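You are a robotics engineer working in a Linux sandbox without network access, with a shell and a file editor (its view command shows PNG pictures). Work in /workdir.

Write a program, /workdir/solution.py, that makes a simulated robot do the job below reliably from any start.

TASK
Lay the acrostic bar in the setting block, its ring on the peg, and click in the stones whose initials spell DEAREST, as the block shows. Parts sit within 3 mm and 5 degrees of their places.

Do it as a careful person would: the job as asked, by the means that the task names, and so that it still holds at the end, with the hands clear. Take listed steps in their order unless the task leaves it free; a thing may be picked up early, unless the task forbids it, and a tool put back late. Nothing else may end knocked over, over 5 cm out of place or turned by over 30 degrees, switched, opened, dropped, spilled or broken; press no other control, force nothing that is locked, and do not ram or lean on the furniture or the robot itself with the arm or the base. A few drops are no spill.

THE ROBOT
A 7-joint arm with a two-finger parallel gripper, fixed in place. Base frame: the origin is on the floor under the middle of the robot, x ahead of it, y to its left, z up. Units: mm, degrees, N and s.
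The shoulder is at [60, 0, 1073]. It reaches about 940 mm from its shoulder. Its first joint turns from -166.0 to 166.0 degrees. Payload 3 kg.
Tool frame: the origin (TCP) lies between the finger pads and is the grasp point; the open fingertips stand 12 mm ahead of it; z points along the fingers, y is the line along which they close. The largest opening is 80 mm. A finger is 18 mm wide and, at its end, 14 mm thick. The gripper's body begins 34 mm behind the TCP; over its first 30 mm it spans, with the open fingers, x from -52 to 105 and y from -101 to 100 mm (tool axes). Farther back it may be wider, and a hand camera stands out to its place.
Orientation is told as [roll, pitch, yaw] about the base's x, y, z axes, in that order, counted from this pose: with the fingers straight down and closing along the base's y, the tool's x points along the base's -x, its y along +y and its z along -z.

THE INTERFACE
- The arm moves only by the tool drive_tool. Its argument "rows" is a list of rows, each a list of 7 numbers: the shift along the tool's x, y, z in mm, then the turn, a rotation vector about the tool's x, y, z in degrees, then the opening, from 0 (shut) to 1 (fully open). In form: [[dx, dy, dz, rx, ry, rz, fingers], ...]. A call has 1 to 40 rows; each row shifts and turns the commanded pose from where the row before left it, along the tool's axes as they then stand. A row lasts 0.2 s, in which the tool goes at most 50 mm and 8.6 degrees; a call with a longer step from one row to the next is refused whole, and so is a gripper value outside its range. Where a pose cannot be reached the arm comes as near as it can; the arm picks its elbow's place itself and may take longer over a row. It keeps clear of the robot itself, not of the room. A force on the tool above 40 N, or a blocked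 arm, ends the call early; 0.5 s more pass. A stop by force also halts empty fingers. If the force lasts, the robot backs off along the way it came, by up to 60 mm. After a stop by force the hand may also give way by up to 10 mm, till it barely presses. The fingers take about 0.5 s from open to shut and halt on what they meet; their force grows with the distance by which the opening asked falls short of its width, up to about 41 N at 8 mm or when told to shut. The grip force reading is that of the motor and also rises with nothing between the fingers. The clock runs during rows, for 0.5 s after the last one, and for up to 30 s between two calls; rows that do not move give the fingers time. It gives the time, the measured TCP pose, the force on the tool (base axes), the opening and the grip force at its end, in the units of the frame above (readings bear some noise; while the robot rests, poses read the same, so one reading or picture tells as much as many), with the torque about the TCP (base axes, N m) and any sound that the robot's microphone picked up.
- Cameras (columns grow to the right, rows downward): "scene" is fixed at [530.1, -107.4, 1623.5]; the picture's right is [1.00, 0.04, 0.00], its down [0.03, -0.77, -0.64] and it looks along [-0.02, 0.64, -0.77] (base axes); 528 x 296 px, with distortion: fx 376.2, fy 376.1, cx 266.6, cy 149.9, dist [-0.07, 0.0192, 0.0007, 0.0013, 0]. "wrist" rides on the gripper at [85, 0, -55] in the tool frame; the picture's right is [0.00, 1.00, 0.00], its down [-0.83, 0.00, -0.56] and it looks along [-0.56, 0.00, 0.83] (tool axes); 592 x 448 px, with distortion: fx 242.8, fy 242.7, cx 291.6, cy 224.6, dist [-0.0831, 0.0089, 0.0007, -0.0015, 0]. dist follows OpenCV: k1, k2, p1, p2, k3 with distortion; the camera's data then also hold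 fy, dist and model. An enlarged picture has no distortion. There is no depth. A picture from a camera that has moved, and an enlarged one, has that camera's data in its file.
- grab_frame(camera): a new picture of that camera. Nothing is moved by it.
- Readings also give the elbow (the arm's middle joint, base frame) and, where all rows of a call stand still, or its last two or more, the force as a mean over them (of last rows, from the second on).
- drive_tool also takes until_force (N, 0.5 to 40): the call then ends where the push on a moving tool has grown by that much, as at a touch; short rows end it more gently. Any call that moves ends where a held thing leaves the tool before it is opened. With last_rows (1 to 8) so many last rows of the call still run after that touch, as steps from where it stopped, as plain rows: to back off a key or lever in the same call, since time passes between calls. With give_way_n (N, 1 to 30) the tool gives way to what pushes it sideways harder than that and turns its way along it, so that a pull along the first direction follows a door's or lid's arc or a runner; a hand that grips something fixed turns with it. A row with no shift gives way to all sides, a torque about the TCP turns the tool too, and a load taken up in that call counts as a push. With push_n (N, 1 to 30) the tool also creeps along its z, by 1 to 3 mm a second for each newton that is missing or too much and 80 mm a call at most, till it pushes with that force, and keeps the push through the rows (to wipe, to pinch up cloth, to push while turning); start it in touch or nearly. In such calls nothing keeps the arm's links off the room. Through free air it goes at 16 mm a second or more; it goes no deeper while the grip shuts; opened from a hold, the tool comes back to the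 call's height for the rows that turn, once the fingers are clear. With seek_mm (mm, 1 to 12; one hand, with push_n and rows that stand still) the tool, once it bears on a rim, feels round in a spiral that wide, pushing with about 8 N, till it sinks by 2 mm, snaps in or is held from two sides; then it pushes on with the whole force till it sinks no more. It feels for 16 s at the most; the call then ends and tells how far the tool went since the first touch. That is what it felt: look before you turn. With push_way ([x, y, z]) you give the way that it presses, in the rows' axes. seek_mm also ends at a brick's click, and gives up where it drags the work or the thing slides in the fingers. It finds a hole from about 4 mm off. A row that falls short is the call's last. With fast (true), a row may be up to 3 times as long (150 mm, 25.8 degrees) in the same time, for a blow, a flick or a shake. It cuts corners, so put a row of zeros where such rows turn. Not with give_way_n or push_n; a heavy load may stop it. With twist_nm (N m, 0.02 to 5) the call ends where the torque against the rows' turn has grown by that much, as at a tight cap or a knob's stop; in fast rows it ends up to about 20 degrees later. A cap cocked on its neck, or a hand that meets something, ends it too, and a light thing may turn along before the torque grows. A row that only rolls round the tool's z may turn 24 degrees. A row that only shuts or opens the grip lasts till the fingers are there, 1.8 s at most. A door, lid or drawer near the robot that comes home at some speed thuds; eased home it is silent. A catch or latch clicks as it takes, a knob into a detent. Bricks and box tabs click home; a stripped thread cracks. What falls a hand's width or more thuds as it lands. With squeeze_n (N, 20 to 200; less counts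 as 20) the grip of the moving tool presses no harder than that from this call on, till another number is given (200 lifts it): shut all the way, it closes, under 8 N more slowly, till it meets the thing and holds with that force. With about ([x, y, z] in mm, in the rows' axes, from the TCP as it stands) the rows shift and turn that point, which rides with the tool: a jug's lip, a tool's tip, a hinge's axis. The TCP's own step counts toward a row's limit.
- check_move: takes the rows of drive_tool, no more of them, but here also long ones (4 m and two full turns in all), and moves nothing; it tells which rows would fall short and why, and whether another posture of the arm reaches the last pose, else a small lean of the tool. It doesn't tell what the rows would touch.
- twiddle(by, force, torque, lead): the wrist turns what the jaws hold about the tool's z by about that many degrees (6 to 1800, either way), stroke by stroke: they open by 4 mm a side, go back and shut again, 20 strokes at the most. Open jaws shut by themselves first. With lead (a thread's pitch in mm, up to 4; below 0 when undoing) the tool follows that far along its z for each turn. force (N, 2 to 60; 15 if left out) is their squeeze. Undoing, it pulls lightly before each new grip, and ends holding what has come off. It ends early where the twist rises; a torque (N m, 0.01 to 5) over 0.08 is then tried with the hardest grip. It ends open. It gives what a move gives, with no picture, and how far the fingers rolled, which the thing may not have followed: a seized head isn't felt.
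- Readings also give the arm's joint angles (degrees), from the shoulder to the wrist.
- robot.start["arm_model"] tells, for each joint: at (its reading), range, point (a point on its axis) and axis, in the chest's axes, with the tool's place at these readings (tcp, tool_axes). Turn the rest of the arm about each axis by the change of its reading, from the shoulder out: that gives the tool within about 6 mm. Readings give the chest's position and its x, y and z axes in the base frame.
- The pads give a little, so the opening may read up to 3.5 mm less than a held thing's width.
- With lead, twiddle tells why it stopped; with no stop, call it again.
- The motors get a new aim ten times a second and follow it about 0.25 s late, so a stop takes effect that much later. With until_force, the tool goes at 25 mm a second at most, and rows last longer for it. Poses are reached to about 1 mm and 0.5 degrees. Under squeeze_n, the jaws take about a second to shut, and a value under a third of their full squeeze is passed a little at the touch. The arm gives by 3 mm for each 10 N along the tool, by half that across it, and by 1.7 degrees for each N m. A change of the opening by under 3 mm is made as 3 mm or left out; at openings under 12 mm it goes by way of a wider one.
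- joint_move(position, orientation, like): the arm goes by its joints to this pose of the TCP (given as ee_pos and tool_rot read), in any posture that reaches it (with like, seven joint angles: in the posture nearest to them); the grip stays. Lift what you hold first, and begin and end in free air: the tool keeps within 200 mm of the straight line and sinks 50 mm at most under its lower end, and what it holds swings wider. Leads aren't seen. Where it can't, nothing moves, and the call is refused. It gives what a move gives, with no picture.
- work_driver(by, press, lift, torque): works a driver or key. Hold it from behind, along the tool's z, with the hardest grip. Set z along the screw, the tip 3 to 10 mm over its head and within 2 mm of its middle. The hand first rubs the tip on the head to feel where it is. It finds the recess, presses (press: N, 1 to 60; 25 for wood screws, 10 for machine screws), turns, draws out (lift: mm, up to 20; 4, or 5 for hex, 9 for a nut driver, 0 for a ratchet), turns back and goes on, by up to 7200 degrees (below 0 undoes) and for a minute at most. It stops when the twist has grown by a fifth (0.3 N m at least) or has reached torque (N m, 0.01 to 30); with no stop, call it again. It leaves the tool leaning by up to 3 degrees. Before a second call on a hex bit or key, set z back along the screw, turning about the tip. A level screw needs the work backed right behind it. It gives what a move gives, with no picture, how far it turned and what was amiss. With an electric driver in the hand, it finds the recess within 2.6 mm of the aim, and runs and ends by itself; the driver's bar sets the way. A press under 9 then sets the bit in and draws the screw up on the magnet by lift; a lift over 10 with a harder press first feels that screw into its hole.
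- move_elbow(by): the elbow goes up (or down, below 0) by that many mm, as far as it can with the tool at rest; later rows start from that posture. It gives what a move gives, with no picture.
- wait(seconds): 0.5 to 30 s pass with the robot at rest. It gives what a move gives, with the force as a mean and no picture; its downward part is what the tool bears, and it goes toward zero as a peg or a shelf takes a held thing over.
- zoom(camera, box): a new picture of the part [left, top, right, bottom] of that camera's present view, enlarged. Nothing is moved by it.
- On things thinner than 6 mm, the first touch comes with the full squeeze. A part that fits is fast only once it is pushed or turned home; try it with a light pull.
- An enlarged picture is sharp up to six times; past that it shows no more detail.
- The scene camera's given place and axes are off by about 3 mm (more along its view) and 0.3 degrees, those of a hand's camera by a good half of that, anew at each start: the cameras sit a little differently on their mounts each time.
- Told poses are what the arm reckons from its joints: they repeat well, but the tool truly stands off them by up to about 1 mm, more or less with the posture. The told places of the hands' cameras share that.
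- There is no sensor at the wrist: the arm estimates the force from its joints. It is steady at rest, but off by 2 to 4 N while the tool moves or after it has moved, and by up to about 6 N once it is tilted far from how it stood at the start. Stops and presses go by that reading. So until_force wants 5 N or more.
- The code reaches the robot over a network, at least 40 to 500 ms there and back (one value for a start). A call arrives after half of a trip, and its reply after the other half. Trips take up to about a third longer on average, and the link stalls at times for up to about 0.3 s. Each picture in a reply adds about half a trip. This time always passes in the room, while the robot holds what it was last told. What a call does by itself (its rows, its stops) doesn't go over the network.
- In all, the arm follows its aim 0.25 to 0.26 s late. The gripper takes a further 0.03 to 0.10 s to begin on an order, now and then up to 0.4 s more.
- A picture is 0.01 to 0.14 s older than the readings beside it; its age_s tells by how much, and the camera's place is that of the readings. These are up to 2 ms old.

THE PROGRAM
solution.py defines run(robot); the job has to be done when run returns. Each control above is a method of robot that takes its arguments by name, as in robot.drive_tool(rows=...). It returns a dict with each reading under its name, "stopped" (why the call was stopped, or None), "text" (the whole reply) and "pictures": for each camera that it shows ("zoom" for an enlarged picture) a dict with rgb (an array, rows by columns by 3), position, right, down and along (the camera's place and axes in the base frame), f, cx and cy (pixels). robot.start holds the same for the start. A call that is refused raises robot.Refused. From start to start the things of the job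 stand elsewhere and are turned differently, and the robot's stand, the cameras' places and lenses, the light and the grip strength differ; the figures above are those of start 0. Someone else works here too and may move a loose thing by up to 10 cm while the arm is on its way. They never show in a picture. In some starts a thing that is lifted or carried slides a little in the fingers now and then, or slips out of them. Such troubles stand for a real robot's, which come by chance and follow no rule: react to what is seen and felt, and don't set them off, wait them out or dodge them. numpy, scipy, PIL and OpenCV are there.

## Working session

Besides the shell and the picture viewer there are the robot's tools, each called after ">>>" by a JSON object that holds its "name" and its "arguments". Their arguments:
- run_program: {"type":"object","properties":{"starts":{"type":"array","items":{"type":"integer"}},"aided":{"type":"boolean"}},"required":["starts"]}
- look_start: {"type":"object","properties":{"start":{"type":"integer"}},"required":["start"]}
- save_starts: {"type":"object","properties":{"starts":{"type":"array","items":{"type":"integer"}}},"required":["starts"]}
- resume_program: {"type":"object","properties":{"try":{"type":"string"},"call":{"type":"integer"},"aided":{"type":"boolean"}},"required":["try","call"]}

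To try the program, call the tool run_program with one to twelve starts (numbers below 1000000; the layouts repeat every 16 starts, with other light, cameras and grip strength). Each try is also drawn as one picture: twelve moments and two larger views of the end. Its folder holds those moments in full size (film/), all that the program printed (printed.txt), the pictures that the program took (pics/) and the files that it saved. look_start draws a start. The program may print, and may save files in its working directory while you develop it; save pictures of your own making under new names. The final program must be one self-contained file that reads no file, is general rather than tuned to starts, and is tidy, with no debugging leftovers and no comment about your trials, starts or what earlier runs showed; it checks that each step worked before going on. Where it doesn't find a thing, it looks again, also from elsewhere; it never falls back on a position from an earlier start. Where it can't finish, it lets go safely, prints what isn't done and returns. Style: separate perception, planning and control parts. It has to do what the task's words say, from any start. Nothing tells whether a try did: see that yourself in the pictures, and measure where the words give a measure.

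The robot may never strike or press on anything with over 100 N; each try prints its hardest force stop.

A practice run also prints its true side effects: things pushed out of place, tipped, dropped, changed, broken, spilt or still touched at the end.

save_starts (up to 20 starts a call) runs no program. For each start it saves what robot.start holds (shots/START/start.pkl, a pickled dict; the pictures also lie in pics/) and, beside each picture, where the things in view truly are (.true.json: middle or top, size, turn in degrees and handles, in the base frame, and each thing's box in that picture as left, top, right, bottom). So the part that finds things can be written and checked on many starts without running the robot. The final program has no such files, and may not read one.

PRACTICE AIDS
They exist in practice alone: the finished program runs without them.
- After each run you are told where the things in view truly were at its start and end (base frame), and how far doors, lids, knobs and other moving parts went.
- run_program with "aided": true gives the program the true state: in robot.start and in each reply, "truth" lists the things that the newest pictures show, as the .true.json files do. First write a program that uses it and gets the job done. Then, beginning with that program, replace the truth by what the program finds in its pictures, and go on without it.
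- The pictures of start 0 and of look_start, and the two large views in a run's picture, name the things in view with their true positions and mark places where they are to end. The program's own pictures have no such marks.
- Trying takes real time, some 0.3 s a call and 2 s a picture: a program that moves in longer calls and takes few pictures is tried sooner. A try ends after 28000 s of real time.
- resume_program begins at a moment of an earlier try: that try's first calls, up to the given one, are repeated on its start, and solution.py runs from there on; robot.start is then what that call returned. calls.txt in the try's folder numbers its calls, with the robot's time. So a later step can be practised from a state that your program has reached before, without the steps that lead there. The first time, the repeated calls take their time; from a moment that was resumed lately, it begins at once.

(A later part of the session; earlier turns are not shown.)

```bash
cd /workdir/dev && cat p8_job.py
```

```text
# ======================================================================
# Control: the job
# ======================================================================

# Views as (heading from the arm's direction, tilt, distance, dip).
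LEGEND_VIEWS = ((180, 34, 220, 0), (180, 34, 150, 0), (180, 10, 150, 15), (135, 25, 170, -15),
                (90, 15, 170, 0), (30, -8, 170, -5), (-45, 0, 200, 10))
STONE_VIEWS = ((140, 12, 150, 5), (60, 5, 150, 5), (180, 25, 150, 0), (-30, 5, 160, 5), (150, 32, 150, 0))
WIDE_VIEW = (160, 15, 260, 5)
BAR_VIEW = (170, 25, 190, 0)
SURVEY_VIEWS = ((0, -5, 320, 2), (180, 15, 300, 5), (90, 5, 320, 5), (-80, 5, 320, 5))
WORK_AREA = ((-400.0, -260.0), (400.0, 125.0))      # where stones are sought (block frame)
STRAY_AREA = ((-250.0, 125.0), (250.0, 320.0))      # and also, once one has gone astray
FAIR_FIT, SURE_FIT = 0.38, 0.55
PUSHES = (19.0,)                # with the stone between the pads, where a harder push lets it slide
PRESSES = (24.0, 30.0, 35.0)    # with the shut fingers on its gem


class Job:
    """Finds the bench, lays the bar and sets the stones, checking each step."""

    def __init__(self, robot):
        self.robot = robot
        self.arm = Arm(robot)
        self.home = self.arm.pose
        self.bench = None
        self.located = False
        self.laid = False
        self.clicked = set()
        self.surveys = 0
        self.blanks = []

    # ---- moving

    def travel(self, goal, load=NO_POINTS):
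        """Goes to a safe height over goal."""
        stopped = self.arm.follow(route(self.arm.pose, goal, self.arm.opening, load, self.bench))
        if stopped:
            raise Setback(stopped)

    def viewpoint(self, target, view):
        """The tool pose that gives the hand camera this view of target."""
        heading, tilt, distance, dip = view
        return view_pose(self.arm.camera, target, distance, outward(target) + heading, tilt, dip)

    def let_go(self, opening):
        self.arm.grip(opening)
        self.arm.rise(24.0)

    def free_hand(self):
        """Lets down whatever the fingers still hold, right where they are."""
        arm = self.arm
        if arm.loaded:
            arm.slide(arm.pose.shifted((self.bench.table - arm.pose.p[2]) * UP), 2.5, until_force=TOUCH)
            self.let_go(arm.width + 6.0)

    # ---- finding things

    def spot_block(self):
        """The block's rough pose: from the scene camera, else with the arm elsewhere and its own camera."""
        for swing in (None, 45, 0, -45, 90, -90):
            cameras = ["scene"]
            if swing is not None:
                place = SHOULDER + turn("z", swing) @ (450.0, 0.0, 0.0)
                self.arm.slide(Pose(place, tool_axes(swing, 0.0)), 40.0)
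                cameras.insert(0, "wrist")
            for view in itertools.chain(*map(self.arm.tiles, cameras)):
                block = find_legend(view)
                if block:
                    return block
        raise Setback("the setting block was not found")

    def find_block(self):
        """Measures the block from several sides, which also gives the hand camera's true mount."""
        block = self.spot_block()
        self.bench = replace(self.bench, block=block) if self.bench else Bench(block)
        self.arm.opening = 80.0
        sightings = []
        for view in LEGEND_VIEWS:
            self.travel(self.viewpoint(self.bench.block.p, view))
            picture = self.arm.look(self.bench.block(ROW[1:]), 12.0 if sightings else 40.0)
            sighting = sight_legend(picture)
            if sighting:
                sightings.append((picture, *sighting))
                self.bench.block = level_pose(sighting[0].p, sighting[0].yaw)
        if len(sightings) < 4:
            raise Setback("the block's legend could not be made out")
        mount, block, misfit = calibrate(sightings)
        P('calib', len(sightings), mount.p, block.p, block.yaw, misfit)  #D
        if misfit > 0.6:
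            raise Setback("the views of the block disagree")
        self.arm.mount, self.bench.block, self.located = mount, block, True

    def scan(self, stops, aim, rows):
        """Pictures of the table at rows (block's y), from a stop at each x with the camera aimed at y = aim."""
        bench, views = self.bench, []
        heading, tilt, distance, dip = SURVEY_VIEWS[self.surveys % len(SURVEY_VIEWS)]
        self.arm.opening = 80.0
        for x in sorted(stops, reverse=bool(bench.block.local(self.arm.pose.p)[0] > 0)):
            target = bench.on_table(x, aim).p
            self.travel(view_pose(self.arm.camera, target, distance, bench.block.yaw + 90 + heading, tilt, dip))
            views += [self.arm.look(bench.on_table(x, y, 8)(grid((-115, 115, 2), (-90, 90, 2), (0, 0, 1))), 0.0)
                      for y in rows]
        return views

    def survey(self):
        """Looks over the work area, each time from another side, for bar, stand and stones."""
        bench = self.bench
        views = self.scan((-255, -85, 85, 255), -60, (-140, 25))
        behind = self.scan((-170, 0, 170), 160, (200,)) if self.surveys else []
        self.surveys += 1
        bench.bar = bench.bar or spot_bar(views + behind, bench.block)
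        if bench.bar is None:
            raise Setback("the bar was not found")
        bench.stand = find_stand(views, bench.block, bench.bar) or bench.stand
        bench.stones, self.blanks = [], []
        for view in views + behind:
            self.note_stones(view, strays=bool(behind))
        P('survey', [(s.kind, np.round(bench.block.local(s.pose.p)[:2]).tolist()) for s in bench.stones], bench.stand and bench.stand.p)  #D

    def note_stones(self, view, strays):
        """Adds what looks like a stone in this picture to the bench."""
        bench, areas = self.bench, (WORK_AREA, STRAY_AREA) if strays else (WORK_AREA,)
        golden = [bench.bar(grid((-108, 103, 2), (-16, 16, 2), (-6, 0, 2)))]
        painted = [bench.block(grid((-76, 76, 2), (-6, 6, 2), (0, 0, 1)))]
        painted += [bench.seat(slot) + grid((-9, 9, 2), (-9, 9, 2), (-4, 9, 2)) for slot in bench.filled]
        for place, kind in spot_stones(view, bench.table + 11, golden, painted):
            where = bench.block.local(place)[:2]
            if not any(((low <= where) & (where <= high)).all() for low, high in areas):
                continue
            if all(np.linalg.norm((place - blank)[:2]) > 10 for blank in self.blanks):
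                bench.note_stone(place, kind)

    def sight_stone(self, place, span):
        """The stone within span of place, from a close picture: (merit, pose, kind or None)."""
        view = self.arm.look(place, span + 15.0)
        pose, merit = find_stone(view, place, self.bench.grounds(place), span)
        P('measure', pose.p, pose.lean, bearing(pose.axis), merit, gem_kind(view, pose), TR(pose.p))  #D
        return merit, pose, gem_kind(view, pose)

    def study(self, stone):
        """Looks closely at what may be a stone; if none is there, looks around for it."""
        bench, place, first = self.bench, stone.pose.p, len(stone.failed) + self.surveys - 1
        self.arm.opening = 60.0
        viewpoints = [self.viewpoint(place, view) for view in STONE_VIEWS]
        viewpoints = [pose for pose in viewpoints if stretch(pose) < FULL_STRETCH + 15] or viewpoints
        sights = []
        for count in range(first, first + 2):
            self.travel(viewpoints[count % len(viewpoints)])
            sights.append(self.sight_stone(place, 16.0))
            merit, pose, kind = max(sights, key=lambda sight: sight[0] + 0.1 * bool(sight[2]))
            if merit > SURE_FIT and (kind or pose.lean > 110):
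                break
        bench.stones.remove(stone)
        if merit < FAIR_FIT:
            self.blanks.append(place)
            self.travel(self.viewpoint(place, WIDE_VIEW))
            self.note_stones(self.arm.look(place, 125.0), strays=True)
        elif not bench.is_seated(pose.p):
            stone.pose, stone.kind, stone.studied = pose, kind, True
            bench.stones = [other for other in bench.stones if np.linalg.norm(other.pose.p - pose.p) > 12] + [stone]

    def search_bar(self):
        """Looks for stones on the golden bar, where only their shape gives them away."""
        bench = self.bench
        self.arm.opening = 80.0
        self.travel(self.viewpoint(bench.bar.p, BAR_VIEW))
        places = [bench.seat(slot) for slot in range(len(WORD)) if slot not in bench.filled]
        for place in places + list(bench.bar([(-92.0, 0.0, CUP_HALF), (88.0, 0.0, CUP_HALF)])):
            merit, pose, _ = self.sight_stone(place + 4.0 * UP, 14.0)
            if merit > FAIR_FIT and not bench.is_seated(pose.p):
                bench.note_stone(pose.p, None)

    def choose_stone(self, kind):
        """The studied stone to handle next: one astray on the block, of this kind, or hiding its gem."""
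        bench, searches = self.bench, [self.search_bar, self.survey] * 3

        def rank(stone):
            in_stand = bool(bench.stand and inside(bench.stand, STAND_HALF, stone.pose.p))
            return (len(stone.failed) // 2, stone.kind != kind, in_stand, stone.studied,
                    np.linalg.norm(stone.pose.p - self.arm.pose.p))

        for _ in range(60):
            astray = [stone for stone in bench.stones if bench.is_on_block(stone.pose.p) and len(stone.failed) < 6]
            likely = [stone for stone in bench.stones if stone.kind in (kind, None)]
            unsure = [stone for stone in bench.stones if not stone.studied]
            stone = min(astray or likely or unsure, key=rank, default=None)
            if stone and stone.studied:
                return stone
            if stone:
                self.study(stone)
            elif searches:
                searches.pop(0)()
            else:
                break
        raise Impasse(f"no {kind} was found")

    # ---- the bar

    def study_bar(self):
        """Takes the bar's pose from a close picture."""
        bench = self.bench
        rough = level_pose(bench.bar.p, bench.block.yaw + wrap(2 * (bench.bar.yaw - bench.block.yaw)) / 2)
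        heights = [bench.table + BAR_THICKNESS + h for h in (0, REST_HEIGHT, BLOCK_HEIGHT, BLOCK_HEIGHT + 4)]
        self.arm.opening = 80.0
        for heading, tilt in ((90, 0), (270, 20)):
            self.travel(view_pose(self.arm.camera, rough.p, 180.0, rough.yaw + heading, tilt, 8.0))
            view = self.arm.look(rough([(-100, 0, 0), (100, 0, 0)]), 22.0)
            bar, support = find_bar(view, rough, heights, bench.filled)
            P('study bar', bar((-9, 0, -3)), bar.yaw, bar.lean, support, TR(bar.p, 'bar'))  #D
            if support > FAIR_FIT:
                bench.bar = bar
                if bench.rest is None:
                    bench.rest = level_pose((*bar.p[:2], bench.table + REST_HEIGHT), bar.yaw)
                return
        bench.bar = None
        raise Setback("the bar is not where it was")

    def take_bar(self, grasp):
        """Lifts the bar and returns its pose in the tool's frame."""
        arm, bench = self.arm, self.bench
        arm.opening = grasp.opening
        self.travel(grasp.tool)
        bar, support = refit_bar(arm.look(bench.bar(BAR_POINTS), 5.0), bench.bar, bench.filled, turned_like(bench.bar))
        P('bar hover', bar((-9, 0, -3)), bar.yaw, bar.lean, support, grasp.opening, grasp.held.p)  #D
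        if support < FAIR_FIT:
            raise Setback("the bar has moved")
        if arm.lower(bar @ grasp.held.inverse(), 8.0) > 2.0:
            raise Setback("the fingers met something on the way to the bar")
        arm.grip(0.0)
        if abs(arm.width - 2 * BAR_HALF[1]) > 3.5:
            self.let_go(grasp.opening)
            raise Setback("the fingers missed the bar")
        return arm.pose.inverse() @ bar

    def bar_in_hand(self, held):
        """Checks that the bar is still held, and returns its present pose in the tool's frame."""
        arm = self.arm
        if not arm.loaded:
            raise Setback("the bar slipped out")
        bar, support = find_held_bar(arm.look((arm.pose @ held)(BAR_POINTS), 5.0), arm.pose, held, self.bench.filled)
        P('bar held', bar.p, held.p, Rotation.from_matrix(bar.R @ held.R.T).as_rotvec(degrees=True), support)  #D
        return bar if support > FAIR_FIT else held

    def place_bar(self, held):
        """Carries the held bar to the block and lets it down over the peg."""
        arm, bench = self.arm, self.bench

        def release_pose():
            tool = plan_bar_release(bench.block, held)
            if tool is None:
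                raise Impasse("the block is out of reach")
            return tool

        bench.bar = None
        self.travel(release_pose(), held(BAR_POINTS))
        held = self.bar_in_hand(held)
        for _ in range(3):
            arm.slide(release_pose().shifted(15.0 * UP), 6.0, until_force=TOUCH)
            held = self.bar_in_hand(held)
            short = arm.lower(release_pose(), 8.5, 25.0)
            P('bar release', tool_angles(release_pose()), stretch(arm.pose), short, bench.block.local(arm.pose.p) - bench.block.local(release_pose().p))  #D
            if short < 2.0:
                break
        bench.bar = arm.pose @ held
        if bench.bar.lean > 4.0:    # the lower finger needs room to open
            arm.rise(0.5 + 0.1 * bench.bar.lean)
        self.let_go(BAR_RELEASE)

    def drag_bar(self):
        """Slides the bar toward its bed under the shut fingers, where they cannot get round it."""
        handle, shift = plan_drag(self.bench)
        tool = plan_touch(self.bench, handle)
        if tool is None:
            raise Setback("the bar cannot be reached where it lies")
        P('drag', handle, shift, tool_angles(tool))  #D
        self.arm.opening = 0.0
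        self.travel(tool)
        self.arm.lower(tool, 6.0, 10.0)
        self.arm.wipe(shift + 1.5 * unit(shift))
        self.arm.rise(24.0)

    def bed_views(self):
        """Pictures of the bed from both sides, each with the block's pose in it."""
        bench = self.bench
        bed, seen = bench.block @ BAR_ON_BLOCK, False
        self.arm.opening = 80.0
        for heading, tilt in ((90, 0), (270, 25)):
            self.travel(view_pose(self.arm.camera, bed.p, 170.0, bed.yaw + heading, tilt))
            view = self.arm.look(bed(grid((-105, 90, 2), (-38, 12, 2), (-3, -3, 1))), 5.0)
            block, support = fit_edges([view], legend_edges, bench.block, turned_like(bench.block),
                                       (3.0, 2.0, 1.0, 0.6, 0.4, 0.4))
            P('bed view', support, block.p - bench.block.p)  #D
            if support > 0.25:
                seen = True
                yield view, block
        self.located = seen

    def check_bar(self):
        """Looks whether the bar lies in its bed, and notes exactly where."""
        bench = self.bench
        for view, block in self.bed_views():
            bar, support = refit_bar(view, block @ BAR_ON_BLOCK, bench.filled)
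            P('check bar', block.local(bar([RING, (86, 0, 0)])) - BAR_ON_BLOCK([RING, (86, 0, 0)]), bar.lean, support, TR(bar.p, 'bar'))  #D
            if support > FAIR_FIT and lies_in_bed(bar, block):
                on_block = block.inverse() @ bar
                bench.block = level_pose((*block.p[:2], bench.block.p[2]), block.yaw)
                bench.bar = bench.block @ level_pose((*on_block.p[:2], BAR_THICKNESS), on_block.yaw)
                return True
        return False

    def lay_bar(self):
        """One attempt at laying the bar."""
        if not self.located:
            self.find_block()
        bench = self.bench
        if bench.bar is None:
            self.survey()
        self.study_bar()
        if not lies_in_bed(bench.bar, bench.block):
            grasp = plan_bar_grasp(bench)
            if grasp:
                self.place_bar(self.take_bar(grasp))
            else:
                self.drag_bar()
        self.laid = self.check_bar()
        if not self.laid:
            raise Setback("the bar does not lie in its bed")

    def secure_bar(self):
        """Looks whether the bar is still in its bed, and lays it again if not."""
        self.laid = self.check_bar()
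        if not self.laid:
            self.lay_bar()

    # ---- the stones

    def line_up(self, stone, planner, wanted):
        """Brings the open fingers over a stone and returns the grasp, as seen from there."""
        for _ in range(4):
            grasp = planner.grasp(stone, wanted)
            if grasp is None:
                break
            P('grasp', tool_angles(grasp.tool), stretch(grasp.tool), grasp.release_tilt, grasp.sets, grasp.opening)  #D
            self.arm.opening = grasp.opening
            self.travel(grasp.tool)
            before = stone.pose
            merit, pose, kind = self.sight_stone(before.p, 8.0)
            if merit < FAIR_FIT or (grasp.sets and kind not in (stone.kind, None)):
                break
            stone.pose = pose
            if np.linalg.norm(pose.p - before.p) < 4 and angle_between(pose.axis, before.axis) < 12:
                return replace(grasp, tool=grasp.tool.shifted(pose.p - before.p))
        stone.studied = False
        stone.failed.append(grasp)
        raise Setback("the stone is not where it was" if grasp else "the stone cannot be gripped where it lies")

    def take_stone(self, stone, grasp):
        arm = self.arm
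        stone.studied = False
        if arm.lower(grasp.tool, 10.0) < 2.0:
            arm.grip(0.0)
            if arm.loaded:
                self.bench.stones.remove(stone)
                return
            arm.grip(grasp.opening)
        stone.failed.append(grasp)
        raise Setback("the fingers did not get the stone")

    def put_down(self, grasp, planner):
        """Lays the held stone on a free part of the table."""
        tool = planner.place(grasp) or grasp.tool
        P('place', tool.p, tool_angles(tool))  #D
        self.travel(tool, grasp.held(STONE_POINTS))
        self.arm.lower(tool, 7.0, 0.5)
        self.let_go(STONE_OPENING)

    def stone_in_hand(self, view, held):
        """Checks that the stone is still held, and returns its present pose in the tool's frame."""
        if not self.arm.loaded:
            raise Setback("the stone slipped out")
        seen, merit = find_held_stone(view, self.arm.pose, held)
        swing = wrap(math.degrees(math.atan2(seen.axis[0], -seen.axis[2]) - math.atan2(held.axis[0], -held.axis[2])))
        P('held', seen.p, held.p, swing, merit)  #D
        if merit < FAIR_FIT:
            return held
        return Pose(seen.p * (1, 0, 1), turn("y", -swing) @ held.R if abs(swing) > 6 else held.R)

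    def enter_socket(self, slot, held):
        """Brings the held stone's pin into its socket. Returns whether it went in, and the hold."""
        arm, bench = self.arm, self.bench
        for attempt in range(4):
            tool = plan_setting(bench, slot, held)
            if tool is None:
                break
            if attempt == 0 or angle_between(tool.R[:, 0], arm.pose.R[:, 0]) > 8:
                self.travel(tool, held(STONE_POINTS))
            arm.slide(tool.shifted(12.0 * UP), 6.0, until_force=TOUCH)
            view = arm.look([arm.pose(held.p), bench.seat(slot)], 26.0)
            was, held = held, self.stone_in_hand(view, held)
            if angle_between(held.axis, was.axis) > 1 or np.linalg.norm(held.p - was.p) > 2.5:
                continue
            bar, support = refit_bar(view, bench.bar, bench.filled | {slot}, placed_like(bench.bar))
            P('bar local', bar(ROW[slot]) - bench.bar(ROW[slot]), support, tool_angles(tool), stretch(tool))  #D
            if support < 0.15:
                break
            seat = bar(ROW[slot] + CUP_HALF * UP) if support > 0.3 else bench.seat(slot)
            short = arm.lower(Pose(seat - tool.R @ held.p, tool.R), 7.0, 10.0)
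            P('entered', arm.pose(held.p) - seat)  #D
            if not arm.loaded:
                raise Setback("the stone slipped out")
            if abs(short) < 3.3:
                return True, held
        return False, held

    def push_home(self, slot, snaps, forces):
        """Pushes down, harder each time, till a snap has been heard."""
        for force in forces:
            if self.arm.snaps == snaps:
                self.arm.push(force)
        if self.arm.snaps > snaps:
            self.clicked.add(slot)

    def press_stone(self, slot):
        """Presses a stone that stands in its socket home with the shut fingers."""
        arm, bench = self.arm, self.bench
        tool = plan_touch(replace(bench, filled=bench.filled - {slot}), bench.seat(slot) + STONE_PROFILE[-1, 0] * UP)
        if tool is None:
            raise Impasse("the stone cannot be pressed")
        snaps, arm.opening = arm.snaps, 0.0
        self.travel(tool)
        arm.lower(tool, 7.0, 3.0)
        self.push_home(slot, snaps, PRESSES)
        arm.rise(24.0)
        if slot not in self.clicked:
            arm.grip(STONE_OPENING)
            if not self.check_stone(slot):
                bench.filled.remove(slot)
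                bench.note_stone(bench.seat(slot), WORD[slot])
                self.laid = False
            raise Setback("the stone did not click in")

    def check_stone(self, slot):
        """Looks whether a stone stands in this socket; if so, it also shows how the bar has shifted."""
        seat = self.bench.seat(slot)
        pose, merit = find_set_stone(self.arm.look(seat, 22.0), seat)
        P('set?', pose.p - seat, pose.lean, merit, TR(seat))  #D
        stands = merit > FAIR_FIT and pose.lean < 12 and np.linalg.norm(pose.p - seat) < 3.5
        if stands:
            self.bench.bar = self.bench.bar.shifted((0.7, 0.7, 0.0) * (pose.p - seat))
        return stands

    def carry_stone(self, stone, grasp, planner, slot):
        """Takes the held stone to its socket, or else to the table. Returns whether it is in the socket."""
        snaps = self.arm.snaps
        entered, held = self.enter_socket(slot, grasp.held) if grasp.sets else (False, grasp.held)
        if entered:
            self.push_home(slot, snaps, PUSHES)
            self.let_go(STONE_RELEASE)
            if self.check_stone(slot) or slot in self.clicked:
                return True
        else:
            self.put_down(replace(grasp, held=held), planner)
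        if grasp.sets:
            stone.failed.append(grasp)
            self.laid = False
        return False

    def set_stone(self, slot):
        """One attempt at a socket: sets its stone, or turns a stone nearer to upright."""
        if not self.laid:
            self.secure_bar()
        bench = self.bench
        if slot in bench.filled:
            self.press_stone(slot)
            return
        stone = self.choose_stone(WORD[slot])
        planner = StonePlanner(bench, slot)
        grasp = self.line_up(stone, planner, stone.kind == WORD[slot])
        self.take_stone(stone, grasp)
        try:
            if self.carry_stone(stone, grasp, planner, slot):
                bench.filled.add(slot)
        finally:
            if slot not in bench.filled:
                stone.pose = level_pose((*self.arm.pose(grasp.held.p)[:2], bench.table + 11), 0)
                bench.stones.append(stone)

    # ---- the whole

    def persist(self, step, done, attempts):
        """Repeats a step, each time with empty fingers, till done() holds. Returns whether it does."""
        for _ in range(attempts):
            if done():
                break
            try:
                self.free_hand()
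                step()
            except Exception as trouble:    # a setback, a refused call or a picture that makes no sense
                print(f"Setback: {trouble}")
                P('SETBACK', trouble, '' if isinstance(trouble, Setback) else traceback.format_exc())  #D
                if isinstance(trouble, Impasse):
                    break
        return done()

    def work(self):
        """Does the job and returns a list of what is not done."""
        if not self.persist(self.find_block, lambda: self.located, 3):
            return ["the setting block was not found", "the bar is not laid", "no stone is set"]
        if not self.persist(self.lay_bar, lambda: self.laid, 10):
            return ["the bar is not laid", "no stone is set"]
        for slot in range(len(WORD)):
            P('=== slot', slot)  #D
            self.persist(lambda: self.set_stone(slot), lambda: slot in self.clicked, 16)
        self.laid = False
        undone = [] if self.persist(self.secure_bar, lambda: self.laid, 5) else ["the bar is not in its bed"]
        return undone + [f"the {WORD[slot]} in socket {slot + 1} has not clicked in"
                         for slot in range(len(WORD)) if slot not in self.clicked]

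    def withdraw(self):
        """Takes the empty hand back to where it began. Returns whether it is clear of the work."""
        return self.bench is None or self.persist(lambda: self.travel(self.home),
                                                  lambda: np.linalg.norm(self.arm.pose.p - self.home.p) < 30, 3)


def run(robot):
    robot = Recorder(robot)  #D
    job = Job(robot)
    undone = job.work()
    if not job.withdraw():
        undone.append("the hand is not back at its start")
    print("Not done: " + "; ".join(undone) + "." if undone else "The bar is laid and spells DEAREST.")
```

>>> {"name": "resume_program", "arguments": {"try": "018_start226", "call": 96}}

```text
start 226: the program ran to its end; ended at 783 s after 293 calls; force stops 0; side effects: none; picture: runs/019_start226/film.png
truly, at the start (base frame, mm): acrostic bar middle [621.0, 433.0, 774.0], turned -51.0 degrees; sapphire stone middle [464.0, 605.0, 769.0], turned -29.0 degrees; emerald stone middle [521.0, 646.0, 769.0], turned -108.0 degrees; ruby stone middle [669.0, 238.0, 769.0], turned 141.0 degrees; topaz stone middle [494.0, 536.0, 769.0], turned -59.0 degrees; diamond stone middle [515.0, 599.0, 769.0], turned -70.0 degrees; emerald stone middle [762.0, 336.0, 769.0], turned -50.0 degrees; amethyst stone middle [723.0, 301.0, 769.0], turned -124.0 degrees; coral stone middle [608.0, 365.0, 774.0], turned -45.0 degrees; stone stand middle [554.0, 412.0, 765.0], turned -45.0 degrees; jet stone middle [481.0, 492.0, 774.0], turned -45.0 degrees; bar rest middle [627.0, 426.0, 765.0], turned -51.0 degrees; setting block middle [654.0, 513.0, 773.0], turned -45.0 degrees
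truly, at the end (base frame, mm): acrostic bar middle [660.0, 524.0, 781.0], turned -45.0 degrees; sapphire stone middle [699.0, 485.0, 788.0], turned -44.0 degrees; emerald stone middle [683.0, 502.0, 788.0], turned -121.0 degrees; ruby stone middle [667.0, 518.0, 788.0], turned 163.0 degrees; topaz stone middle [716.0, 469.0, 788.0], turned -109.0 degrees; diamond stone middle [618.0, 567.0, 788.0], turned -36.0 degrees; emerald stone middle [634.0, 550.0, 788.0], turned -38.0 degrees; amethyst stone middle [650.0, 534.0, 788.0], turned -106.0 degrees; setting block middle [654.0, 513.0, 773.0], turned -45.0 degrees; bar rest middle [627.0, 426.0, 765.0], turned -51.0 degrees; ochre-inked charm middle [752.0, 607.0, 764.0], turned -6.0 degrees; stone stand middle [554.0, 412.0, 765.0], turned -45.0 degrees; coral stone middle [608.0, 365.0, 774.0], turned -45.0 degrees; jet stone middle [481.0, 492.0, 774.0], turned -45.0 degrees; ink-stained scrap paper middle [840.0, 579.0, 760.0], its own corners [[729.0, 586.0, 760.0], [846.0, 468.0, 763.0], [950.0, 571.0, 760.0], [833.0, 689.0, 763.0]], 100% lying open; navy backing disc middle [850.0, 510.0, 760.0], turned -45.0 degrees
truly, parts that move: punch drawer slides from 0 (shut) to 135 (open) mm: 0 at the start, 0 to 0 on the way, 0 at the end; punch lever turns from -18 (shut) to 8 (open) degrees: -18 at the start, -18 to -18 on the way, -18 at the end; punch ram slides from -18 (shut) to 8 (open) mm: -17.6 at the start, -17.6 to -17.6 on the way, -17.6 at the end
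Setback: the stone is not where it was
Setback: stopped in row 5: the held thing left the tool; the commanded pose is now the measured one
The bar is laid and spells DEAREST.
```

```bash
cd /workdir/dev && cat p0_head.py p1_models.py p2_view.py p3_block.py
```

```text
"""Lay the acrostic bar in the setting block and click in the stones D-E-A-R-E-S-T.

The file has four parts: geometry and part models, perception, planning, control.
Lengths are in mm, angles in degrees, forces in N; the frame is the robot's base.
"""
import itertools
import math
from dataclasses import dataclass, field, replace
from functools import cached_property, lru_cache

import cv2
import numpy as np
from scipy.optimize import least_squares
from scipy.spatial.transform import Rotation

# ======================================================================
# Geometry
# ======================================================================

UP = np.array([0.0, 0.0, 1.0])
FINGERS_DOWN = np.diag([-1.0, 1.0, -1.0])


def unit(v):
    return v / np.maximum(np.linalg.norm(v, axis=-1, keepdims=True), 1e-9)


def turn(axis, angle):
    """Matrix of a turn about 'x', 'y' or 'z'."""
    c, s = math.cos(math.radians(angle)), math.sin(math.radians(angle))
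    return np.array({"x": [[1, 0, 0], [0, c, -s], [0, s, c]],
                     "y": [[c, 0, s], [0, 1, 0], [-s, 0, c]],
                     "z": [[c, -s, 0], [s, c, 0], [0, 0, 1]]}[axis], float)


def spin(vector):
    """Matrix of a rotation vector."""
    return Rotation.from_rotvec(vector, degrees=True).as_matrix()


def wrap(angle):
    return (angle + 180.0) % 360.0 - 180.0


def bearing(v):
    return math.degrees(math.atan2(v[1], v[0]))


def angle_between(a, b):
    return math.degrees(math.acos(np.clip(unit(a) @ unit(b), -1.0, 1.0)))


@dataclass
class Pose:
    """A rigid frame: origin p, and axes as the columns of R."""
    p: np.ndarray
    R: np.ndarray

    def __call__(self, points):
        return np.asarray(points, float) @ self.R.T + self.p

    def __matmul__(self, other):
        return Pose(self(other.p), self.R @ other.R)

    def local(self, points):
        return (np.asarray(points, float) - self.p) @ self.R

    def inverse(self):
        return Pose(-self.p @ self.R, self.R.T)

    def shifted(self, offset):
        return Pose(self.p + offset, self.R)

    def nudged(self, step):
        """Shifted and turned by six numbers given in its own axes."""
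        return self @ Pose(np.asarray(step[:3], float), spin(step[3:6]))

    def turned_about(self, pivot, R):
        """Turned about a point, both given in its own axes."""
        return self @ Pose(pivot - R @ pivot, R)

    @property
    def axis(self):
        return self.R[:, 2]

    @property
    def yaw(self):
        return bearing(self.R[:, 0])

    @property
    def lean(self):
        return angle_between(self.axis, UP)


def level_pose(p, yaw):
    return Pose(np.array(p, float), turn("z", yaw))


IDENTITY = level_pose((0, 0, 0), 0)


# ======================================================================
# Part models
# ======================================================================

WORD = ("diamond", "emerald", "amethyst", "ruby", "emerald", "sapphire", "topaz")
PITCH = 23.0
ROW = np.array([(PITCH * (i - 3), 0.0, 0.0) for i in range(len(WORD))])

# Stone: origin in the middle of the cup, z from the pin to the gem.
CUP_HALF = 4.0
PIN_LENGTH = 5.0
STONE_PROFILE = np.array([(-9.0, 1.9), (-7.9, 2.95), (-4.0, 2.95), (-3.95, 7.5),   # (z, radius)
                          (3.45, 7.5), (4.2, 6.6), (6.85, 5.25), (8.05, 3.45)])


def circle(centre, radius, count):
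    """Points and tangents of a level circle."""
    a = (np.arange(count) + 0.5) * 2 * np.pi / count
    out = np.stack([np.cos(a), np.sin(a), 0 * a], 1)
    return centre + radius * out, np.cross(UP, out)


def segment(a, b, count):
    """Points and tangents of a straight edge."""
    a, b = np.array(a, float), np.array(b, float)
    t = (np.arange(count)[:, None] + 0.5) / count
    return a + t * (b - a), np.tile(unit(b - a), (count, 1))


def joined(edges):
    return tuple(np.concatenate(part) for part in zip(*edges))


def in_sight_on_stone(points, eye):
    """Which points of a stone are not hidden by the stone itself."""
    path = points[:, None] + np.linspace(0.7, 18, 30)[:, None] * unit(eye - points)[:, None]
    radius = np.interp(path[..., 2], *STONE_PROFILE.T, left=0, right=0)
    return ~(np.hypot(path[..., 0], path[..., 1]) < radius - 0.12).any(1)


def stone_edges(eye):
    """The rims and the outline of a stone that show from eye (stone frame)."""
    edges = [circle(UP * z, radius, count)
             for (z, radius), count in zip(STONE_PROFILE, (16, 16, 24, 40, 40, 36, 20, 24))]
    toward = math.atan2(eye[1], eye[0])
    for i, count in ((1, 4), (3, 7), (5, 2), (6, 1)):
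        (z0, r0), (z1, r1) = STONE_PROFILE[i:i + 2]
        cosine = (r0 + (eye[2] - z0) * (r1 - r0) / (z1 - z0)) / max(np.hypot(*eye[:2]), 1e-6)
        if abs(cosine) < 1:
            for a in toward + math.acos(cosine) * np.array([1, -1]):
                out = np.array([math.cos(a), math.sin(a), 0])
                edges.append(segment(r0 * out + z0 * UP, r1 * out + z1 * UP, count))
    points, tangents = joined(edges)
    seen = in_sight_on_stone(points, eye)
    return points[seen], tangents[seen]


def stone_surface(eye, heights):
    """Points on a stone's side at these heights that face eye (stone frame)."""
    points, normals = [], []
    for z in heights:
        below, radius, above = np.interp(z + np.array([-0.1, 0, 0.1]), *STONE_PROFILE.T)
        ring, tangents = circle(z * UP, radius, 20)
        points.append(ring)
        normals.append(unit(np.cross(tangents, UP) + UP * (below - above) / 0.2))
    points, normals = np.concatenate(points), np.concatenate(normals)
    points = points[(normals * unit(eye - points)).sum(1) > 0.3]
    return points[in_sight_on_stone(points, eye)]


def stone_metal(eye):
    """Points of a stone's golden cup and pin that show from eye."""
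    if eye[2] < -0.3 * np.linalg.norm(eye):
        ends = np.concatenate([circle(-4 * UP, radius, 16)[0] for radius in (4.0, 6.0)])
    else:
        ends = circle(3.85 * UP, 7.1, 20)[0]
    return np.concatenate([stone_surface(eye, (-6.0, -2.5, 0.0, 2.5)), ends[in_sight_on_stone(ends, eye)]])


def stone_gem(eye):
    """Points of a stone's gem that show from eye."""
    points = stone_surface(eye, (4.9, 5.6, 6.3, 7.4))
    if eye[2] > 0.3 * np.linalg.norm(eye):
        points = np.concatenate([points] + [circle(8.05 * UP, radius, 12)[0] for radius in (1.2, 2.6)])
    return points


def resting_height(lean):
    """How high the cup's middle is when a stone leans that much on a level top."""
    heights, radii = STONE_PROFILE.T
    return float(np.max(radii * math.sin(math.radians(lean)) - heights * math.cos(math.radians(lean))))


# The leans in which a stone can rest: on its pin, on pin and cup, on its side, on the gem's
# flank, on the gem's top.
RESTING_LEANS = (0.0, 46.0, 90.0, 132.0, 180.0)


# Block: origin at the middle dot of its legend, x from D to T, y toward the bar's bed.
BLOCK_HEIGHT = 18.0
BLOCK_MIDDLE = (-1.0, 19.4)
BLOCK_HALF = (106.0, 35.0)
PEG = np.array([-90.0, 31.5, 9.0])
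DOT_RADIUS = 4.15


def legend_edges(_eye):
    return joined([circle(dot, DOT_RADIUS, 24) for dot in ROW[1:]])


# Bar: origin on its top at the middle socket, the ring toward -x.
BAR_HALF = (86.0, 12.0)
BAR_THICKNESS = 6.0
RING = np.array([-95.0, 0.0, -2.0])
BAR_ON_BLOCK = level_pose((PEG[0] - RING[0], PEG[1], BAR_THICKNESS), 0)


def bar_edges(eye, filled=()):
    """The edges of the bar that show from eye (bar frame), without the filled sockets."""
    x, y = BAR_HALF
    edges = [segment((-x, y, 0), (x, y, 0), 50), segment((-x, -y, 0), (x, -y, 0), 50),
             segment((x, -y, 0), (x, y, 0), 10), circle(RING, 3.5, 20)]
    rim, tangents = circle(RING, 9.4, 40)
    edges.append((rim[rim[:, 0] < -x - 3], tangents[rim[:, 0] < -x - 3]))
    edges += [circle(socket, 4.4, 20) for i, socket in enumerate(ROW) if i not in filled]
    return joined(edges)


# The rest on which the bar lies at first.
REST_HALF = (65.0, 12.0)
REST_HEIGHT = 11.0

# Stone stand: origin in the middle of its top, the name strip toward -y.
STAND_HALF = (164.0, 20.0)
STAND_HEIGHT = 10.0
STAND_STRIP = (-18.5, -9.0)


def stand_edges(_eye):
    x, y = STAND_HALF
    return joined([segment((-x, v, 0), (x, v, 0), 30) for v in (*STAND_STRIP, y)]
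                  + [segment((u, -y, 0), (u, y, 0), 10) for u in (-x, x)]
                  + [circle((36.0 * i, 5.0, 0), 3.1, 10) for i in range(-4, 5)])


# ======================================================================
# Perception: pictures and edge fitting
# ======================================================================

EDGE_STEP = 0.03    # a step of this share of the brightness counts as half an edge


class View:
    """One picture with the camera that took it."""

    def __init__(self, picture, mount=IDENTITY):
        self.rgb = np.ascontiguousarray(picture["rgb"], np.uint8)
        axes = np.stack([picture[k] for k in ("right", "down", "along")], 1).astype(float)
        self.told = Pose(np.array(picture["position"], float), axes)
        self.pose = self.told @ mount
        self.focal = np.array([picture["f"], picture.get("fy", picture["f"])], float)
        self.centre = np.array([picture["cx"], picture["cy"]], float)
        self.dist = np.array(picture.get("dist", np.zeros(5)), float)
        self.size = np.array(self.rgb.shape[1::-1])

    def project(self, points, pose=None):
        local = (pose or self.pose).local(points)
        flat = np.clip(local[..., :2] / np.maximum(local[..., 2:], 1e-3), -2.2, 2.2)
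        if self.dist.any():
            k1, k2, p1, p2, k3 = self.dist
            x, y = flat[..., 0], flat[..., 1]
            r = x * x + y * y
            gain = 1 + r * (k1 + r * (k2 + r * k3))
            flat = np.stack([x * gain + 2 * p1 * x * y + p2 * (r + 2 * x * x),
                             y * gain + 2 * p2 * x * y + p1 * (r + 2 * y * y)], -1)
        return flat * self.focal + self.centre

    def rays(self, pixels):
        flat = (np.asarray(pixels, float) - self.centre) / self.focal
        if self.dist.any():
            flat = cv2.undistortPoints(flat.reshape(-1, 1, 2), np.eye(3), self.dist).reshape(flat.shape)
        return unit(np.concatenate([flat, np.ones_like(flat[..., :1])], -1) @ self.pose.R.T)

    def at_height(self, pixels, z):
        rays = self.rays(pixels)
        return self.pose.p + rays * (z - self.pose.p[2]) / rays[..., 2:]

    def scale(self, points):
        """Pixels per mm at these points."""
        return self.focal[0] / np.maximum(self.pose.local(points)[..., 2], 1.0)

    def holds(self, pixels, margin=1.0):
        return ((pixels >= margin) & (pixels <= self.size - 1 - margin)).all(-1)

    def sample(self, pixels, image):
        return cv2.remap(image, pixels.astype(np.float32), None, cv2.INTER_LINEAR,
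                         borderMode=cv2.BORDER_REPLICATE)

    @cached_property
    def smooth(self):
        return cv2.GaussianBlur(self.rgb.astype(np.float32), (0, 0), 1.0)

    @cached_property
    def opponent(self):
        """Brightness and two colour differences, in which edges are sought."""
        return self.smooth @ np.float32([[1 / 3, 1, 0], [1 / 3, -1, 1], [1 / 3, 0, -1]])

    @cached_property
    def features(self):
        """Log brightness, redness and yellowness; the last two without the colour cast."""
        r, g, b = np.moveaxis(np.log(self.smooth + 10.0), -1, 0)
        features = np.stack([(r + g + b) / 3, r - g, g - b], -1)
        usual = np.median(features[::4, ::4, 1:].reshape(-1, 2), axis=0)
        features[..., 1:] -= 0.7 * np.clip(usual, -0.1, 0.2)
        return features

    @cached_property
    def gold(self):
        """Near 1 on gold, near 0 on wood, steel and paper."""
        redness, yellowness = self.features[..., 1], self.features[..., 2]
        return np.clip((yellowness - redness - 0.12) / 0.25, 0, 1) * (redness > -0.2)

    @cached_property
    def edge_maps(self):
        """For each of eight directions, how clearly a sharp edge faces that way."""
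        fine, broad = self.opponent, cv2.GaussianBlur(self.opponent, (0, 0), 3.0)
        gx, gy = (cv2.Sobel(fine - broad, cv2.CV_32F, *d) / 4 for d in ((1, 0), (0, 1)))
        along, across = (gx * gx - gy * gy).sum(2), 2 * (gx * gy).sum(2)
        energy = np.hypot(along, across) + 1e-6
        strength = energy / (energy + (EDGE_STEP * (broad[..., 0] + 25)) ** 2)
        return [strength * np.maximum((along * math.cos(a) + across * math.sin(a)) / energy, 0) ** 2
                for a in np.arange(8) * np.pi / 4]


def edge_pixels(view, points, tangents):
    """Where model edges fall in a picture, with their normals there."""
    pixels = view.project(points)
    along = unit(view.project(points + 0.1 * tangents) - pixels)
    return pixels, along[:, ::-1] * (1, -1)


def find_edges(view, points, tangents, reach):
    """Searches across model edges for the nearest sharp step in the picture.

    Returns the pixels found, the normals searched along, and each step's strength (0 to 1).
    """
    pixels, normals = edge_pixels(view, points, tangents)
    span = max(2.0, reach * float(np.median(view.scale(points))))
    steps = np.arange(-math.ceil(span) - 5, math.ceil(span) + 5.1, 0.5)
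    lines = pixels[:, None] + steps[:, None] * normals[:, None]
    sideways = normals[:, None, ::-1] * (1.5, -1.5)
    profile = sum(view.sample(lines + k * sideways, view.opponent) for k in (-1, 0, 1)) / 3
    fine = np.linalg.norm(profile[:, 12:-8] - profile[:, 8:-12], axis=2)
    broad = np.linalg.norm(profile[:, 20:] - profile[:, :-20], axis=2) / 5
    sharp = np.maximum(fine - broad, 0) / (profile[:, 10:-10, 0] + 25)
    steps = steps[10:-10]
    merit = np.sqrt(sharp) * np.exp(-0.5 * (steps / span) ** 2)
    merit[:, 1:-1] *= (fine[:, 1:-1] >= fine[:, 2:]) & (fine[:, 1:-1] >= fine[:, :-2])
    rows, best = np.arange(len(points)), 1 + merit[:, 1:-1].argmax(1)
    before, peak, after = (fine[rows, best + k] for k in (-1, 0, 1))
    offset = steps[best] + np.clip(0.25 * (after - before) / (2 * peak - before - after + 1e-6), -0.5, 0.5)
    strength = sharp[rows, best] ** 2 * (merit[rows, best] > 0)
    strength = strength / (strength + EDGE_STEP ** 2) * view.holds(pixels, 4)
    return pixels + offset[:, None] * normals, normals, strength


def slide_to_edges(view, edges_from, poses, span, gold_from=None):
    """Slides each guessed pose level, by up to span, to where its edges fit best.

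    gold_from(eye) may give model points that should look golden.
    Returns (score, pose) pairs, the best first.
    """
    scale = float(view.scale(poses[0].p))
    stride = max(1, round(0.35 * scale))
    reach = stride * math.ceil(span * scale / stride)
    slack = np.ones((2 * stride - 1, 2 * stride - 1), np.uint8)
    maps = [cv2.GaussianBlur(cv2.dilate(m, slack), (0, 0), 0.7 * stride) for m in view.edge_maps]
    maps = [np.pad(m, reach) for m in maps + [view.gold]]

    def summed(pixels, layers):
        total = np.zeros((2 * reach // stride + 1,) * 2, np.float32)
        shown = view.holds(pixels)
        for (u, v), layer in zip(np.rint(pixels[shown]).astype(int), layers[shown]):
            total += maps[layer][v:v + 2 * reach + 1:stride, u:u + 2 * reach + 1:stride]
        return total / max(len(pixels), 1)

    results = []
    for pose in poses:
        eye = pose.local(view.pose.p)
        points, tangents = edges_from(eye)
        pixels, normals = edge_pixels(view, pose(points), tangents @ pose.R.T)
        score = summed(pixels, np.rint(np.arctan2(normals[:, 1], normals[:, 0]) * 8 / np.pi).astype(int) % 8)
        if gold_from:
            pixels = view.project(pose(gold_from(eye)))
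            score += 0.3 * summed(pixels, np.full(len(pixels), 8))
        v, u = np.unravel_index(score.argmax(), score.shape)
        middle = view.project(pose.p) + stride * np.array([u, v]) - reach
        results.append((float(score.max()), Pose(view.at_height(middle, pose.p[2]), pose.R)))
    return sorted(results, key=lambda result: -result[0])


def fit_edges(views, edges_from, pose, prior=None, reaches=(1.5, 1.0, 0.6, 0.4, 0.4)):
    """Moves a model till its edges lie on those in the pictures.

    edges_from(eye) gives the model's edges as seen from eye; prior(pose) gives further
    residuals in mm. Returns the pose and the share of the edges that the pictures bear out.
    """
    support = 0.0
    for reach in reaches:
        matches = []
        for view in views:
            points, tangents = edges_from(pose.local(view.pose.p))
            placed = pose(points)
            matches.append((view, points, view.scale(placed), view.holds(view.project(placed), 4),
                            *find_edges(view, placed, tangents @ pose.R.T, reach)))

        def misfit(trial):
            return np.concatenate([((view.project(trial(points)) - found) * normals).sum(1) / scale
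                                   for view, points, scale, _, found, normals, _ in matches]
                                  + [prior(trial) if prior else []])

        strength = np.concatenate([m[-1] for m in matches])
        error = misfit(pose)
        slope = np.stack([(misfit(pose.nudged(d)) - error) / 0.01 for d in 0.01 * np.eye(6)], 1)
        step, weight, count = np.zeros(6), np.ones(len(error)), len(strength)
        for _ in range(6):
            left = (error + slope @ step)[:count]
            weight[:count] = strength / (1 + (left / (0.4 * reach)) ** 2) ** 2
            normal = slope.T @ (slope * weight[:, None]) + np.diag([0.02] * 3 + [0.002] * 3)
            step = -np.linalg.solve(normal, slope.T @ (error * weight))
        pose = pose.nudged(step)
        shown = sum(m[3].sum() for m in matches)
        support = float((strength * np.exp(-(left / 0.3) ** 2)).sum() / max(shown, 0.3 * count))
    return pose, support


# ======================================================================
# Perception: colours, the setting block, the hand camera's mount
# ======================================================================

# Direction of each colour in the plane of redness and yellowness.
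HUES = {"ruby": -8.0, "coral": 30.0, "topaz": 78.0, "emerald": 155.0, "sapphire": -112.0, "amethyst": -56.0}


def hue_and_chroma(features):
    redness, yellowness = features[..., 1], features[..., 2]
    return np.degrees(np.arctan2(yellowness, redness)), np.hypot(redness, yellowness)


def blobs(mask, least_area):
    """Centres and areas of the connected parts of a mask."""
    _, _, stats, centres = cv2.connectedComponentsWithStats(mask.astype(np.uint8))
    keep = stats[1:, cv2.CC_STAT_AREA] >= least_area
    return centres[1:][keep], stats[1:, cv2.CC_STAT_AREA][keep]


def find_legend(view):
    """The block's pose from the row of coloured dots on its legend, or None."""
    hue, chroma = hue_and_chroma(view.features)
    below = view.pose.p[2] - 1.0
    spots = {}
    for name in set(WORD[1:]):
        centres, _ = blobs((chroma > 0.4) & (abs(wrap(hue - HUES[name])) < 24), 6)
        if not len(centres):
            return None
        centres = centres[view.rays(centres)[:, 2] < -0.2]
        spots[name] = view.at_height(centres, below)[:, :2] - view.pose.p[:2]
    if min(map(len, spots.values())) == 0:
        return None
    best, least = None, 1.5
    for first, second in itertools.permutations(spots["emerald"], 2):
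        depth = 3 * PITCH / np.linalg.norm(second - first)
        if not 60 < depth < 1500:
            continue
        row = []
        for i, name in enumerate(WORD[1:]):
            gaps = np.linalg.norm(spots[name] - (first + (second - first) * i / 3), axis=1)
            row.append(spots[name][gaps.argmin()])
        row = np.array(row)
        slope, middle = np.polyfit(ROW[1:, 0], row, 1)
        depth = 1 / np.linalg.norm(slope)
        error = np.linalg.norm(row - middle - ROW[1:, :1] * slope, axis=1).max() * depth
        if error < least:
            least, best = error, level_pose(view.pose.p + depth * np.append(middle, -1), bearing(slope))
    return best


def stays_level(weight):
    return lambda pose: weight * pose.axis[:2]


def turned_like(known):
    """A prior that keeps a fit's z axis and, more loosely, its height."""
    return lambda pose: np.append(200 * (pose.axis - known.axis), 0.5 * (pose.p[2] - known.p[2]))


def placed_like(known):
    """A prior that lets a fit shift a little, mostly level."""
    return lambda pose: np.append(200 * (pose.R - known.R).ravel(), (1.0, 1.0, 3.0) * (pose.p - known.p))


def sight_legend(view):
    """Pixels of the legend's dots in a close view, to a fraction of a pixel, or None."""
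    block = find_legend(view)
    if block is None:
        return None
    block, support = fit_edges([view], legend_edges, block, stays_level(30.0), (1.0, 0.6, 0.4, 0.4))
    return (block, view.project(block(ROW[1:]))) if support > 0.5 else None


def calibrate(sightings):
    """The hand camera's true mount and the block's pose, from sightings of the legend.

    Returns them with the remaining misfit in mm.
    """
    _, guess, _ = sightings[0]

    def unpack(x):
        return IDENTITY.nudged(x[:6]), level_pose(guess.p + x[6:9], guess.yaw + x[9])

    def misfit(x):
        mount, block = unpack(x)
        dots = block(ROW[1:])
        errors = [(view.project(dots, view.told @ mount) - pixels) / view.scale(dots)[:, None]
                  for view, _, pixels in sightings]
        return np.concatenate([np.ravel(errors), 0.15 * x[:3], 1.5 * x[3:6]])

    fit = least_squares(misfit, np.zeros(10), loss="soft_l1", f_scale=0.5)
    return *unpack(fit.x), float(np.sqrt(np.mean(fit.fun[:-6] ** 2)))
```

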